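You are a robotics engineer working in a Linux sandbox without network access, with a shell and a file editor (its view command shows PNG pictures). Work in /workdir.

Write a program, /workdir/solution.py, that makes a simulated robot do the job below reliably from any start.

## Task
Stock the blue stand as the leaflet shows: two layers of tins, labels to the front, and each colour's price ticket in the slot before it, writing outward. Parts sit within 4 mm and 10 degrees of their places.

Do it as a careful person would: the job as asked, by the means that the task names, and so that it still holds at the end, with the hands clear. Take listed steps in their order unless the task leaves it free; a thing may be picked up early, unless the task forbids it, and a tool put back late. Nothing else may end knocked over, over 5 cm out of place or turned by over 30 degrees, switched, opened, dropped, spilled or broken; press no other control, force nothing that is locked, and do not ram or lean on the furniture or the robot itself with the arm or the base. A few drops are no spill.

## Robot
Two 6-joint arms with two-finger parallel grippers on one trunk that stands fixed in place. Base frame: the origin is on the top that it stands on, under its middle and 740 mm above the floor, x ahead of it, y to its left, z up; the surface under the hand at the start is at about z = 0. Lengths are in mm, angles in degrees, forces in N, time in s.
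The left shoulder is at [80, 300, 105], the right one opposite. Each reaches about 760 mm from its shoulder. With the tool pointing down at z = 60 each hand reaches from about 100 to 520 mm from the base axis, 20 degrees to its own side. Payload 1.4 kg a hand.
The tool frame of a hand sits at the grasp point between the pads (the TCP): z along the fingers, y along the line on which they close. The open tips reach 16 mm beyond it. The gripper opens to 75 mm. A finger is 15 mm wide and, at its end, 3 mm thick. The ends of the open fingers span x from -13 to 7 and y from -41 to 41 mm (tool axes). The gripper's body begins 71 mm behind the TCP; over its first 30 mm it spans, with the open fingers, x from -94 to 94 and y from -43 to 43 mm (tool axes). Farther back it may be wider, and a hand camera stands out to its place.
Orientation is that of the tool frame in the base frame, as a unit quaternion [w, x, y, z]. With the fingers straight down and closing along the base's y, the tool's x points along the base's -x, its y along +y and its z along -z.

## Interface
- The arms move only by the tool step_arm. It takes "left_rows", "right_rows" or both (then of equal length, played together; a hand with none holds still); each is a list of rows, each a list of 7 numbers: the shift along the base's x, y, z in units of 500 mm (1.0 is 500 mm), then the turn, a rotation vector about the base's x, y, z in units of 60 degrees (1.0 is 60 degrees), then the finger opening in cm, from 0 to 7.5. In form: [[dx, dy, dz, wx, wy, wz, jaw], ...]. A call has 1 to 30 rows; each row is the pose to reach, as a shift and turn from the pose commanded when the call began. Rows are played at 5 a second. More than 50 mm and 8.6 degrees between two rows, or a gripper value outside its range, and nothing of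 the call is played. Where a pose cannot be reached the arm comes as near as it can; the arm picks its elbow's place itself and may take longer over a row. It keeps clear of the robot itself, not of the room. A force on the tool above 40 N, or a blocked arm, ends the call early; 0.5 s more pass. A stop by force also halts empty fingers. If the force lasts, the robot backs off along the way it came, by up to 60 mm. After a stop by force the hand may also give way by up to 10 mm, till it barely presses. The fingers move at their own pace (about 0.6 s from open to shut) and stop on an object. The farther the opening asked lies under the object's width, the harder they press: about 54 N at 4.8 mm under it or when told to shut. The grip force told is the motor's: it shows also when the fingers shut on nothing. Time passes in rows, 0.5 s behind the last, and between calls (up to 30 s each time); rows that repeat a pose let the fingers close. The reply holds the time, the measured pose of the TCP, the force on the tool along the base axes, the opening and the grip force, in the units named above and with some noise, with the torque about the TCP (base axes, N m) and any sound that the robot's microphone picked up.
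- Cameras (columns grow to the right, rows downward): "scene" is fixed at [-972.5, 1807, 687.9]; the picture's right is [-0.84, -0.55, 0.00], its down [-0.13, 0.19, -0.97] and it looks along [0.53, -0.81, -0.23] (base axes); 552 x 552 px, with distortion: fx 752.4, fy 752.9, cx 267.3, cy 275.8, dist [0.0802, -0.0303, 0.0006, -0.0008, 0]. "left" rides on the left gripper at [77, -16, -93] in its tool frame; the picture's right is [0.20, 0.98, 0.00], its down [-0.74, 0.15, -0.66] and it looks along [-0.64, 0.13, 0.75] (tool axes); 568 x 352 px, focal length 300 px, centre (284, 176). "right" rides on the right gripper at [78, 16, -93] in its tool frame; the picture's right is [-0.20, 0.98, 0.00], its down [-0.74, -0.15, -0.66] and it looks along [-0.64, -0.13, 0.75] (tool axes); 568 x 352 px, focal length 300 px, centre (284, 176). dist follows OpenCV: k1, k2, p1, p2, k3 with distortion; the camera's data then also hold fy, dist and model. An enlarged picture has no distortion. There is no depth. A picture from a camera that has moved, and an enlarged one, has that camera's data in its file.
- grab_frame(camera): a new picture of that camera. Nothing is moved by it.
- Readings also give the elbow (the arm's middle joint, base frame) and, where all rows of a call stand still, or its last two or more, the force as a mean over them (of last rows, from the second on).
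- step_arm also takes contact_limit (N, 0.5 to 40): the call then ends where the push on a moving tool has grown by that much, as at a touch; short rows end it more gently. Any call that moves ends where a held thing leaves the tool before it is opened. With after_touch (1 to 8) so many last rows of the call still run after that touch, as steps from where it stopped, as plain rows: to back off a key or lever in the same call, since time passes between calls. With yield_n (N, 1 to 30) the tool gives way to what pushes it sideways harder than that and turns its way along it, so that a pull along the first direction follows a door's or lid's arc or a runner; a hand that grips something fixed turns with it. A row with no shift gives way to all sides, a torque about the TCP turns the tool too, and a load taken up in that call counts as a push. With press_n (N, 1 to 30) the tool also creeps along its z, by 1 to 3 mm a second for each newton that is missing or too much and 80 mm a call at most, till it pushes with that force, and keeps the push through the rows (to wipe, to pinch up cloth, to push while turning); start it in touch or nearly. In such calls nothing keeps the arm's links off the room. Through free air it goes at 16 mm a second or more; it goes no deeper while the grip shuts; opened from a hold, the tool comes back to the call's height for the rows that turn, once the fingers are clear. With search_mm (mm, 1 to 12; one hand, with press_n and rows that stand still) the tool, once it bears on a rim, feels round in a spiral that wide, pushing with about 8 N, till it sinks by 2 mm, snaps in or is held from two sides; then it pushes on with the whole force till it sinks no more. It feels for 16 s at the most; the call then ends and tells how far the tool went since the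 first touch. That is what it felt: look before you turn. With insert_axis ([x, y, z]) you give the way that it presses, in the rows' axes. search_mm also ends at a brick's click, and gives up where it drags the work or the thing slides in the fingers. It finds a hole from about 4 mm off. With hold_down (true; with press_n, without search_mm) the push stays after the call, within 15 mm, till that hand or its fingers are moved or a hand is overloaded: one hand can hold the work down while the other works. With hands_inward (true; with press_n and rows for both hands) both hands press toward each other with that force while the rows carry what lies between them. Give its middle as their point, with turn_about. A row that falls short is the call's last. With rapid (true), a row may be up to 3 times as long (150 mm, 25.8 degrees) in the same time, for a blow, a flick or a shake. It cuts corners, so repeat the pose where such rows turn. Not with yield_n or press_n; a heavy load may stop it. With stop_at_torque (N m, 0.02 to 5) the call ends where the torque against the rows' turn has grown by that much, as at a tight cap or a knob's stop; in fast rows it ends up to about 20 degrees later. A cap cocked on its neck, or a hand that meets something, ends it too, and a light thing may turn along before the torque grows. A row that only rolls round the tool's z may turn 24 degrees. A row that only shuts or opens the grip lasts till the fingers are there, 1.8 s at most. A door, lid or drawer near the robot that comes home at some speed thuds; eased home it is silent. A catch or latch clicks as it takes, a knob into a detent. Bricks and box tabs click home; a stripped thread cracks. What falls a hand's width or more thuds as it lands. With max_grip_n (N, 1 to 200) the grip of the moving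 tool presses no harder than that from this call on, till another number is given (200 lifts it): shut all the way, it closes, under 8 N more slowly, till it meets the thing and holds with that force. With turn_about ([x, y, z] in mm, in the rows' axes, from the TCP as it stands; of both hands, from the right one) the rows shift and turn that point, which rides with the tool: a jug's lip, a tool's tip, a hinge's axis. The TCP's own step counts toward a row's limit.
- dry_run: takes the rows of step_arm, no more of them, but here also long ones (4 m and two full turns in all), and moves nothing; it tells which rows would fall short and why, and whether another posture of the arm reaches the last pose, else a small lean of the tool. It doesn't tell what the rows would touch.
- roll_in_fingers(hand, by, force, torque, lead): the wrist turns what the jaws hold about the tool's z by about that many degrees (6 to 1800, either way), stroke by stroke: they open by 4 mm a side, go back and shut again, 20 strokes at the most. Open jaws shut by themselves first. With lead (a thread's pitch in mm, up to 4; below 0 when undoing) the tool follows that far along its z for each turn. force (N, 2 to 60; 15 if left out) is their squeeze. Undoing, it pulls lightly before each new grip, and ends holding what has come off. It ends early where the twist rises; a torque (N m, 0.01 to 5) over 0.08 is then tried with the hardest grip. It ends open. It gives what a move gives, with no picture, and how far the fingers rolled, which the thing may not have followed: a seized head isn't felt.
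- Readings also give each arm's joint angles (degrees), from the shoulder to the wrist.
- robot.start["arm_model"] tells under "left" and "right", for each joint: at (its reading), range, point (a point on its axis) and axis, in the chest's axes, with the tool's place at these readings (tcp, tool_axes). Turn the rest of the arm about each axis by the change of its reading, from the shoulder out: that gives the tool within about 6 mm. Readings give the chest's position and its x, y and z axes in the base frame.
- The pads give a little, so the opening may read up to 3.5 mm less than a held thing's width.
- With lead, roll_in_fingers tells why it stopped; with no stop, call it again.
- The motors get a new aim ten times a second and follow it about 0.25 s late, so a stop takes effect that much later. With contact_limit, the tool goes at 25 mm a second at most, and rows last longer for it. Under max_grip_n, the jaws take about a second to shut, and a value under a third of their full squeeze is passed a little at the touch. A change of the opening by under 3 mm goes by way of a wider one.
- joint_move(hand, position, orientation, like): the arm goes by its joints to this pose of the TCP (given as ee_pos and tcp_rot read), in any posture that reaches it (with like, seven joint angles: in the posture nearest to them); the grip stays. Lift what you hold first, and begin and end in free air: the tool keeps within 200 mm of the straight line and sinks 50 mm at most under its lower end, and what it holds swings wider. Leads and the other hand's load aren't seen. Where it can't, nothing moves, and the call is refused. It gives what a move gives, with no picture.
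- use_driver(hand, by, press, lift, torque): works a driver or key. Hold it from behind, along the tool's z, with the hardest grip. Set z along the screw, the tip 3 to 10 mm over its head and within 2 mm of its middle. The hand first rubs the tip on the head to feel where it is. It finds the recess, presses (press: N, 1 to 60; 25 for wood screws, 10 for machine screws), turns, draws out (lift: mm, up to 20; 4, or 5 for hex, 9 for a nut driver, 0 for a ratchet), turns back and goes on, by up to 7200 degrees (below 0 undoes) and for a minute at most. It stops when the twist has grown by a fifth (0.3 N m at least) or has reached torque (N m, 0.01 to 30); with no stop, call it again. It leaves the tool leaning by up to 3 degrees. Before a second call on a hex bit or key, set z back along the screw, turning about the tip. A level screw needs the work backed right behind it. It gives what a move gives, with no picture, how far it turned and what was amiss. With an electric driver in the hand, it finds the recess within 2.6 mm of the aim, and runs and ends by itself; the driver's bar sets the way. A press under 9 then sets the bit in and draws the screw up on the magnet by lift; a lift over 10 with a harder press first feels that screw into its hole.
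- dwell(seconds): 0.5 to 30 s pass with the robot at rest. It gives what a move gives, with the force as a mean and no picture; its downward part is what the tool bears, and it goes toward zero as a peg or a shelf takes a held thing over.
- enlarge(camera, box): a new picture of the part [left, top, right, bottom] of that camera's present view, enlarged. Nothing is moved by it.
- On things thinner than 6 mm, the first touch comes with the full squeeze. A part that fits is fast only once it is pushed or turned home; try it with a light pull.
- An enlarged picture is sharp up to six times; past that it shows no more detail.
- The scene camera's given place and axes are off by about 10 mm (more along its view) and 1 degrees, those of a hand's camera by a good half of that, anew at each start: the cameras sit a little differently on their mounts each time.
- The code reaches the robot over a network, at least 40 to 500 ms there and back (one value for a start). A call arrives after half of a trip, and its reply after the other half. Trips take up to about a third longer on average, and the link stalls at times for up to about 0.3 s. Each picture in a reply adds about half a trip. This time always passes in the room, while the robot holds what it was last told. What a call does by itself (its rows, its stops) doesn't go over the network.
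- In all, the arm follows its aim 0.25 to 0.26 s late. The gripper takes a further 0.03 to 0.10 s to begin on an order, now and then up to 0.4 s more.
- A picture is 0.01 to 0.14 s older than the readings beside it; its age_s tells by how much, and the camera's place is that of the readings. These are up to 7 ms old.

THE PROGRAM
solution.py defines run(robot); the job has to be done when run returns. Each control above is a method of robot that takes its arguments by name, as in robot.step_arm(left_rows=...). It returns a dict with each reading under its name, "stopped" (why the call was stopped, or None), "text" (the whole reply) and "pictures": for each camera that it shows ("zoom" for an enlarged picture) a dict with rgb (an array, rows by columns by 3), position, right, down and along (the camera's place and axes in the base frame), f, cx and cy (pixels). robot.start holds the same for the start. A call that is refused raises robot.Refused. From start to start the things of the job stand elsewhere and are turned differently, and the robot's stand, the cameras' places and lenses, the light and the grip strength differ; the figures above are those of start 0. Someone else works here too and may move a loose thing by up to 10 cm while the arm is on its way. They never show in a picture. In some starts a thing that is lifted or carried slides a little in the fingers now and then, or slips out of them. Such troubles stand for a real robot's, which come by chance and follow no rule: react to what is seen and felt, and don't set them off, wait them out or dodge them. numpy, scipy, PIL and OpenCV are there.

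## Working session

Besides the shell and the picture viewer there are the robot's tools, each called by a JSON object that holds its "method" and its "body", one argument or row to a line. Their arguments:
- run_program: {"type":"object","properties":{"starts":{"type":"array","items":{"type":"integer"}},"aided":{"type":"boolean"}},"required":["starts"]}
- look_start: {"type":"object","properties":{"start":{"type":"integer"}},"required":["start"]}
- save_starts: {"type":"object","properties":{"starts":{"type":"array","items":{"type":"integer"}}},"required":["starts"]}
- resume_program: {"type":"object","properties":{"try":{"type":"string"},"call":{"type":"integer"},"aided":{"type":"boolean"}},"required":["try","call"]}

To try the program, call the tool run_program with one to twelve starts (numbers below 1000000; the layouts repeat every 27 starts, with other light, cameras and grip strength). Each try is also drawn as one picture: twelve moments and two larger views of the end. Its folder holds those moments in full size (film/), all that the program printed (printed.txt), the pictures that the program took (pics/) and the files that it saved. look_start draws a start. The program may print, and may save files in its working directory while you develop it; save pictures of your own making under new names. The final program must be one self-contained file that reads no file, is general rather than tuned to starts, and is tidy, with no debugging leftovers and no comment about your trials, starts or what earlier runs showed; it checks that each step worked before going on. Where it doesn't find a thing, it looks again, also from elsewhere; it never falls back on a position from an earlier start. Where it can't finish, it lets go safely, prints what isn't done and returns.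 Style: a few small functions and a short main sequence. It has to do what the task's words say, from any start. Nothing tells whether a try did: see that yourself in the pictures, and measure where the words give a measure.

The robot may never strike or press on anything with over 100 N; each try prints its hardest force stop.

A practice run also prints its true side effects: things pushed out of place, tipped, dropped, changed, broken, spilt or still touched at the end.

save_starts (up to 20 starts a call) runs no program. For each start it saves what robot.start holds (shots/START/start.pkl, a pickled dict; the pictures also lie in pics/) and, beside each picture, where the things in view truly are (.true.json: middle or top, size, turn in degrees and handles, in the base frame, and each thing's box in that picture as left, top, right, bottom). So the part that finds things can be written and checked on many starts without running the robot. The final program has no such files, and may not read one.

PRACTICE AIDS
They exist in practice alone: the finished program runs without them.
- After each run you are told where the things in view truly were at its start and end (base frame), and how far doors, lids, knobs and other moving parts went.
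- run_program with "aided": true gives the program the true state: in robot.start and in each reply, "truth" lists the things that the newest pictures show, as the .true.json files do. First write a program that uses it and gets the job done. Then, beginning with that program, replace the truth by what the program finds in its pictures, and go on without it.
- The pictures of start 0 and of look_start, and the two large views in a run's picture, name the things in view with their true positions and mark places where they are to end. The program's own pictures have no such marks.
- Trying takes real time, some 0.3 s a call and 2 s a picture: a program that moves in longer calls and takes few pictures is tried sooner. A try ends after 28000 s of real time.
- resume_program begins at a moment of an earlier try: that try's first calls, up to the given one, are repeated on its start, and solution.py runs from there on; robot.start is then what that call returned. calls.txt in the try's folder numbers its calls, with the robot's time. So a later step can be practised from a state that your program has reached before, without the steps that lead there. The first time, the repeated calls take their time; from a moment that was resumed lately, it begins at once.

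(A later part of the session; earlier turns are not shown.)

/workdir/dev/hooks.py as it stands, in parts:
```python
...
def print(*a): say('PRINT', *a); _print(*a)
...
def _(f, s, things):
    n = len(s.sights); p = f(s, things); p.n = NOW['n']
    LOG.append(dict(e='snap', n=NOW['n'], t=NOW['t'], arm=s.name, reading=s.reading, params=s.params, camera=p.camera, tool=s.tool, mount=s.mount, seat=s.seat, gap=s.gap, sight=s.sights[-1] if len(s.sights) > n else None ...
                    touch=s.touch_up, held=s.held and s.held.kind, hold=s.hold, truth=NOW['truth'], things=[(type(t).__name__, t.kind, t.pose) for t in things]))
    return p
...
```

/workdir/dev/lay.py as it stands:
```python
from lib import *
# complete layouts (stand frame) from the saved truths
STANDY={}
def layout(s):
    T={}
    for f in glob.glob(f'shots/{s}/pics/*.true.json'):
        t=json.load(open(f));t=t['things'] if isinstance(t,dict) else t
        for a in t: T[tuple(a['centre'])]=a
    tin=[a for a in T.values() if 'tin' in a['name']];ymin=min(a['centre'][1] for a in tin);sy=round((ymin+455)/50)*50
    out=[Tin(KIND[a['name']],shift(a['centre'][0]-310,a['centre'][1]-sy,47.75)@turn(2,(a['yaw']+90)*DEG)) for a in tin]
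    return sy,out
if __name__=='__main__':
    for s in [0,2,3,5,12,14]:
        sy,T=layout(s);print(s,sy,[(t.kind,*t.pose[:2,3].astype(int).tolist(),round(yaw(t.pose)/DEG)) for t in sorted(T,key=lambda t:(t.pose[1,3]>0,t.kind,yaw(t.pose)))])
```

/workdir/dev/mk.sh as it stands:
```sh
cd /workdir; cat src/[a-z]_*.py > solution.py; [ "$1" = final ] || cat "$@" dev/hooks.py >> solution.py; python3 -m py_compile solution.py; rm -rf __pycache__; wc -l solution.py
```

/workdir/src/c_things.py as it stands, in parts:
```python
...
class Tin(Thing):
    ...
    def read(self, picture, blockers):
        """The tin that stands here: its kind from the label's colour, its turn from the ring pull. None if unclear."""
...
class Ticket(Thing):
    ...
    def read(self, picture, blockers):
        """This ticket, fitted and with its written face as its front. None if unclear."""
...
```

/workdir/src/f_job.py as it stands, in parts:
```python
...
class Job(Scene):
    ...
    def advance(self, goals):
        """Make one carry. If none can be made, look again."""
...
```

```bash
cd /workdir; export OMP_NUM_THREADS=1 PYTHONPATH=$PYTHONPATH:dev; cat dev/fake2.py | sed -n '18,40p'; python3 - <<'E'
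import re
a=open('dev/fake2.py').read()
i=a.index("    try:")
a=a[:i]+'''    r='ok';n=0
    try:
        while any(t.fallen for t in job.things):
            n+=1
            if n>9: r='LONG';break
            job.advance([])
    except (Trouble,KeyError) as e: r='FAIL %s'%e
    print(s,mode,k,sy,T[:3,3].round(),T[:3,2].round(2),r,'cpu %ds'%(time.time()-t0),' '.join(st['ops']),flush=True)
'''
open('dev/fake2.py','w').write(a)
E
(timeout 540 python3 dev/fake2.py stand $(seq 0 39) > /tmp/o1 2>&1 &  timeout 540 python3 dev/fake2.py table $(seq 0 39) > /tmp/o2 2>&1; wait); cat /tmp/o1 /tmp/o2 | cut -c1-130
```

```text
    rg=np.random.default_rng(s);job,st,sy=make(s%27 if s%27!=7 else 8,s);t0=time.time();G=goals();mode=sys.argv[1];job.start=[t.pose for t in job.things if isinstance(t,Tin)]
    # skip ahead: k goals are filled already
    k=rg.integers(0,15);order=farthest_first(G[0],job.arms)+farthest_first(G[1],job.arms)
    for g in order[:k]:
        t=max([t for t in job.things if t.like(g) and not on_stand(t.pose)],key=lambda t:abs((t.pose-g.pose)[1,3])*(1 if g.pose[2,3]<100 else -1));job.vacated.append(t.pose);t.pose=g.pose
    job.stages=[order[:8]]+[order[8:]]*int(k>=8)
    t=drop(job,rg,mode)
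    if t is None: print(s,'no drop');continue
    T=t.pose
    try:
        job.fill();job.stages=[order[:8],order[8:]];job.fill();r='ok'
    except (Trouble,KeyError) as e: r='FAIL %s %s'%(e,job.goal)
    print(s,mode,k,sy,T[:3,3].round(),T[:3,2].round(2),r,'cpu %ds'%(time.time()-t0),' '.join(o for o in st['ops'] if 'F' in o),''.join('!' if o=='!' else 'F' if 'F' in o else '.' for o in st['ops']),flush=True)
0 stand 12 -50 [-15. 119. 132.] [1.   0.09 0.  ] ok cpu 13s rR90F rR50F
1 stand 7 -50 [ 6. 27. 46.] [ 1.   -0.02  0.  ] ok cpu 33s YL20 rR20 gR104F gL-76F gL-50F
2 stand 12 -150 [-13.  38. 132.] [-0.06 -1.    0.  ] ok cpu 6s gR-50F
3 stand 12 50 [ -3.   6. 132.] [ 1.   -0.07  0.  ] ok cpu 11s rR-90F rL-50F
4 stand 10 -50 [-13.  41. 132.] [-1.   -0.01  0.  ] ok cpu 5s YR28F
5 stand 10 50 [  -7. -170.  132.] [ 1.   -0.08  0.  ] ok cpu 14s YL104F YL-50F
6 stand 6 -150 [-1. 33. 46.] [1.   0.02 0.  ] ok cpu 29s gL130F gL104F gR-90F gR-50F
7 stand 14 -150 [-16.  49. 132.] [ 0.07 -1.    0.  ] ok cpu 18s rR-76F rR-50F
8 stand 10 -150 [ 10. 141. 132.] [1.   0.09 0.  ] ok cpu 15s gR90F gR50F
9 stand 6 -150 [-6. 78. 46.] [ 1.   -0.04  0.  ] ok cpu 26s YR130F YR90F YR-90F YR-50F
10 stand 11 -50 [-11.   5. 132.] [1.   0.09 0.  ] ok cpu 16s YR90F YR50F
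11 stand 2 -50 [-4.  4. 46.] [0.01 1.   0.  ] ok cpu 6s gL-50F
12 stand 9 -150 [-10. -57. 132.] [0.25 0.97 0.  ] ok cpu 6s OL-50F
13 stand 13 -100 [ -7. 119. 132.] [-1.   -0.07  0.  ] ok cpu 8s rL28F
14 stand 2 -50 [12. 54. 46.] [-0.05  1.    0.  ] ok cpu 4s YL-50F
15 stand 13 -150 [ 10. 131. 132.] [-1.    0.05  0.  ] ok cpu 16s rR-90F rR-50F
16 stand 8 -150 [ -5.  46. 132.] [ 0.12 -0.99  0.  ] ok cpu 5s gR-50F
17 stand 11 -50 [ -8.  40. 132.] [ 0.98 -0.2   0.  ] ok cpu 12s YR90F YR50F
18 stand 13 -100 [ -6.  90. 132.] [-1.    0.03  0.  ] ok cpu 6s gR28F
19 stand 8 -50 [-14. -72. 132.] [-0.25 -0.97  0.  ] ok cpu 6s gR-30F
20 stand 13 -150 [-12.  77. 132.] [0.14 0.99 0.  ] ok cpu 21s rR90F rR-50F
21 stand 4 -50 [-13.  50.  46.] [-0.11 -0.99  0.  ] ok cpu 5s rR-50F
22 stand 11 -50 [  6. -15. 132.] [ 0.13 -0.99  0.  ] ok cpu 14s gR-90F gR50F
23 stand 0 -100 [-12.  58.  46.] [1.   0.06 0.  ] ok cpu 11s YL104F YR-50F
24 stand 5 -150 [ 1. 24. 46.] [1.   0.07 0.  ] ok cpu 23s YR20 rR104F rR62F
25 stand 7 50 [ 14. -27.  46.] [0.98 0.21 0.  ] ok cpu 37s rR20 YR20 YR104F YL-76F YL-50F
26 stand 12 -50 [  8. 119. 132.] [-0.96 -0.27  0.  ] ok cpu 8s gL28F
27 stand 0 -50 [ -5. 164.  46.] [-0.99 -0.11  0.  ] ok cpu 6s YR-50F
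28 stand 9 -50 [ -5. 121. 132.] [ 0.3  -0.95  0.  ] ok cpu 5s YR50F
29 stand 14 -150 [ 10.  45. 132.] [-0.22 -0.98  0.  ] ok cpu 20s rR-76F rR-50F
30 stand 1 50 [  4. 107.  46.] [-0.14  0.99  0.  ] ok cpu 10s rL-90F rL-50F
31 stand 8 -50 [ -0.  67. 132.] [-0.03  1.    0.  ] ok cpu 15s YR118F YR-90F YR-50F
32 stand 13 50 [  -2. -132.  132.] [0.93 0.37 0.  ] ok cpu 15s YL76F YL-50F
33 stand 13 -150 [ 11. 125. 132.] [-1.   -0.06  0.  ] ok cpu 9s gL28F
34 stand 0 -150 [ 5. -6. 46.] [-0.03  1.    0.  ] ok cpu 7s gR62F
35 stand 1 -150 [-11. 182.  46.] [ 1. -0.  0.] ok cpu 12s YL90F YR-50F
36 stand 5 -150 [-3. 70. 46.] [-1.   -0.07  0.  ] ok cpu 6s rL-50F
37 stand 2 -50 [  7. -69.  46.] [-0.89  0.45  0.  ] ok cpu 6s gR50F
38 stand 3 -50 [ -3. -36.  46.] [ 0.03 -1.    0.  ] ok cpu 9s OR-76F OR-50F
39 stand 14 -150 [  9.  61. 132.] [0.15 0.99 0.  ] ok cpu 20s rR104F rL50F
0 table 12 -50 [-177.  -84.   27.] [ 0.76 -0.65  0.  ] ok cpu 13s rR-76F rR-50F
1 table 7 -50 [241. 462.  27.] [-0.38  0.92  0.  ] ok cpu 19s gL118F gL-90F gL-50F
2 table 12 -150 [-159.  108.   27.] [-0.5   0.87  0.  ] ok cpu 22s gR130F gR90F gR50F
3 table 12 50 [237. 291.  27.] [-0.34 -0.94  0.  ] ok cpu 41s YL20 rL-104F rL-50F
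4 table 10 -50 [233. 387.  27.] [0.37 0.93 0.  ] FAIL 'no way' cpu 14s 
5 table 10 50 [203. 375.  27.] [ 0.98 -0.19  0.  ] ok cpu 10s YL104F YL-50F
6 table 6 -150 [ 153. -433.   27.] [0.84 0.54 0.  ] ok cpu 39s OR0 gR90F gR-50F
7 table 14 -150 [-180. -445.   26.] [0.43 0.9  0.  ] FAIL 'no way' cpu 29s 
8 table 10 -150 [-155.  336.   26.] [-0.14 -0.99  0.  ] ok cpu 8s gR-50F
9 table 6 -150 [-171. -474.   27.] [-1.    0.08  0.  ] FAIL 'no way' cpu 14s 
10 table 11 -50 [ 220. -338.   27.] [ 0.53 -0.85  0.  ] ok cpu 22s YR90F YR50F
11 table 2 -50 [-134.  180.   27.] [ 1.   -0.01  0.  ] ok cpu 8s gL90F gR-50F
12 table 9 -150 [ 196. -417.   26.] [0.94 0.34 0.  ] ok cpu 22s OR104F OR50F
13 table 13 -100 [-199.  -70.   26.] [-0.71 -0.7   0.  ] ok cpu 18s rL118F rL50F
14 table 2 -50 [-165.  192.   27.] [0.92 0.39 0.  ] ok cpu 11s YL90F YR-50F
15 table 13 -150 [-160.  131.   27.] [-0.98  0.22  0.  ] ok cpu 19s rL90F rL-50F
16 table 8 -150 [ 184. -437.   27.] [0.99 0.15 0.  ] ok cpu 29s gR130F gR90F gR-76F gR-50F
17 table 11 -50 [-196.  -81.   26.] [-0.95  0.32  0.  ] ok cpu 15s YR90F YR50F
18 table 13 -100 [-189.  243.   27.] [ 1.   -0.06  0.  ] ok cpu 16s gL-90F gL-50F
19 table 8 -50 [ 213. -433.   27.] [-1.    0.05  0.  ] ok cpu 5s gR-50F
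20 table 13 -150 [163. 317.  27.] [0.87 0.49 0.  ] ok cpu 27s rL90F rL-90F rL-50F
21 table 4 -50 [202. 308.  27.] [-0.22  0.98  0.  ] ok cpu 6s rL-50F
22 table 11 -50 [-177.  -12.   27.] [-0.73 -0.68  0.  ] ok cpu 11s gR-50F
23 table 0 -100 [ 247. -339.   27.] [-0.05 -1.    0.  ] ok cpu 15s YR-90F YR-50F
24 table 5 -150 [-163.  -24.   27.] [ 0.29 -0.96  0.  ] ok cpu 21s rL118F rL-90F rL-76F rL-50F
25 table 7 50 [-167. -186.   27.] [-0.32 -0.95  0.  ] ok cpu 15s YR-90F YR-62F YR-50F
26 table 12 -50 [219. 452.  26.] [0.99 0.14 0.  ] ok cpu 23s gL104F gL-90F gL-50F
27 table 0 -50 [201. 471.  27.] [-0.48 -0.88  0.  ] ok cpu 5s YL-50F
28 table 9 -50 [-186. -431.   27.] [ 1.   -0.09  0.  ] ok cpu 14s YR50F
29 table 14 -150 [229. 445.  27.] [-0.98  0.19  0.  ] ok cpu 8s rL-50F
```

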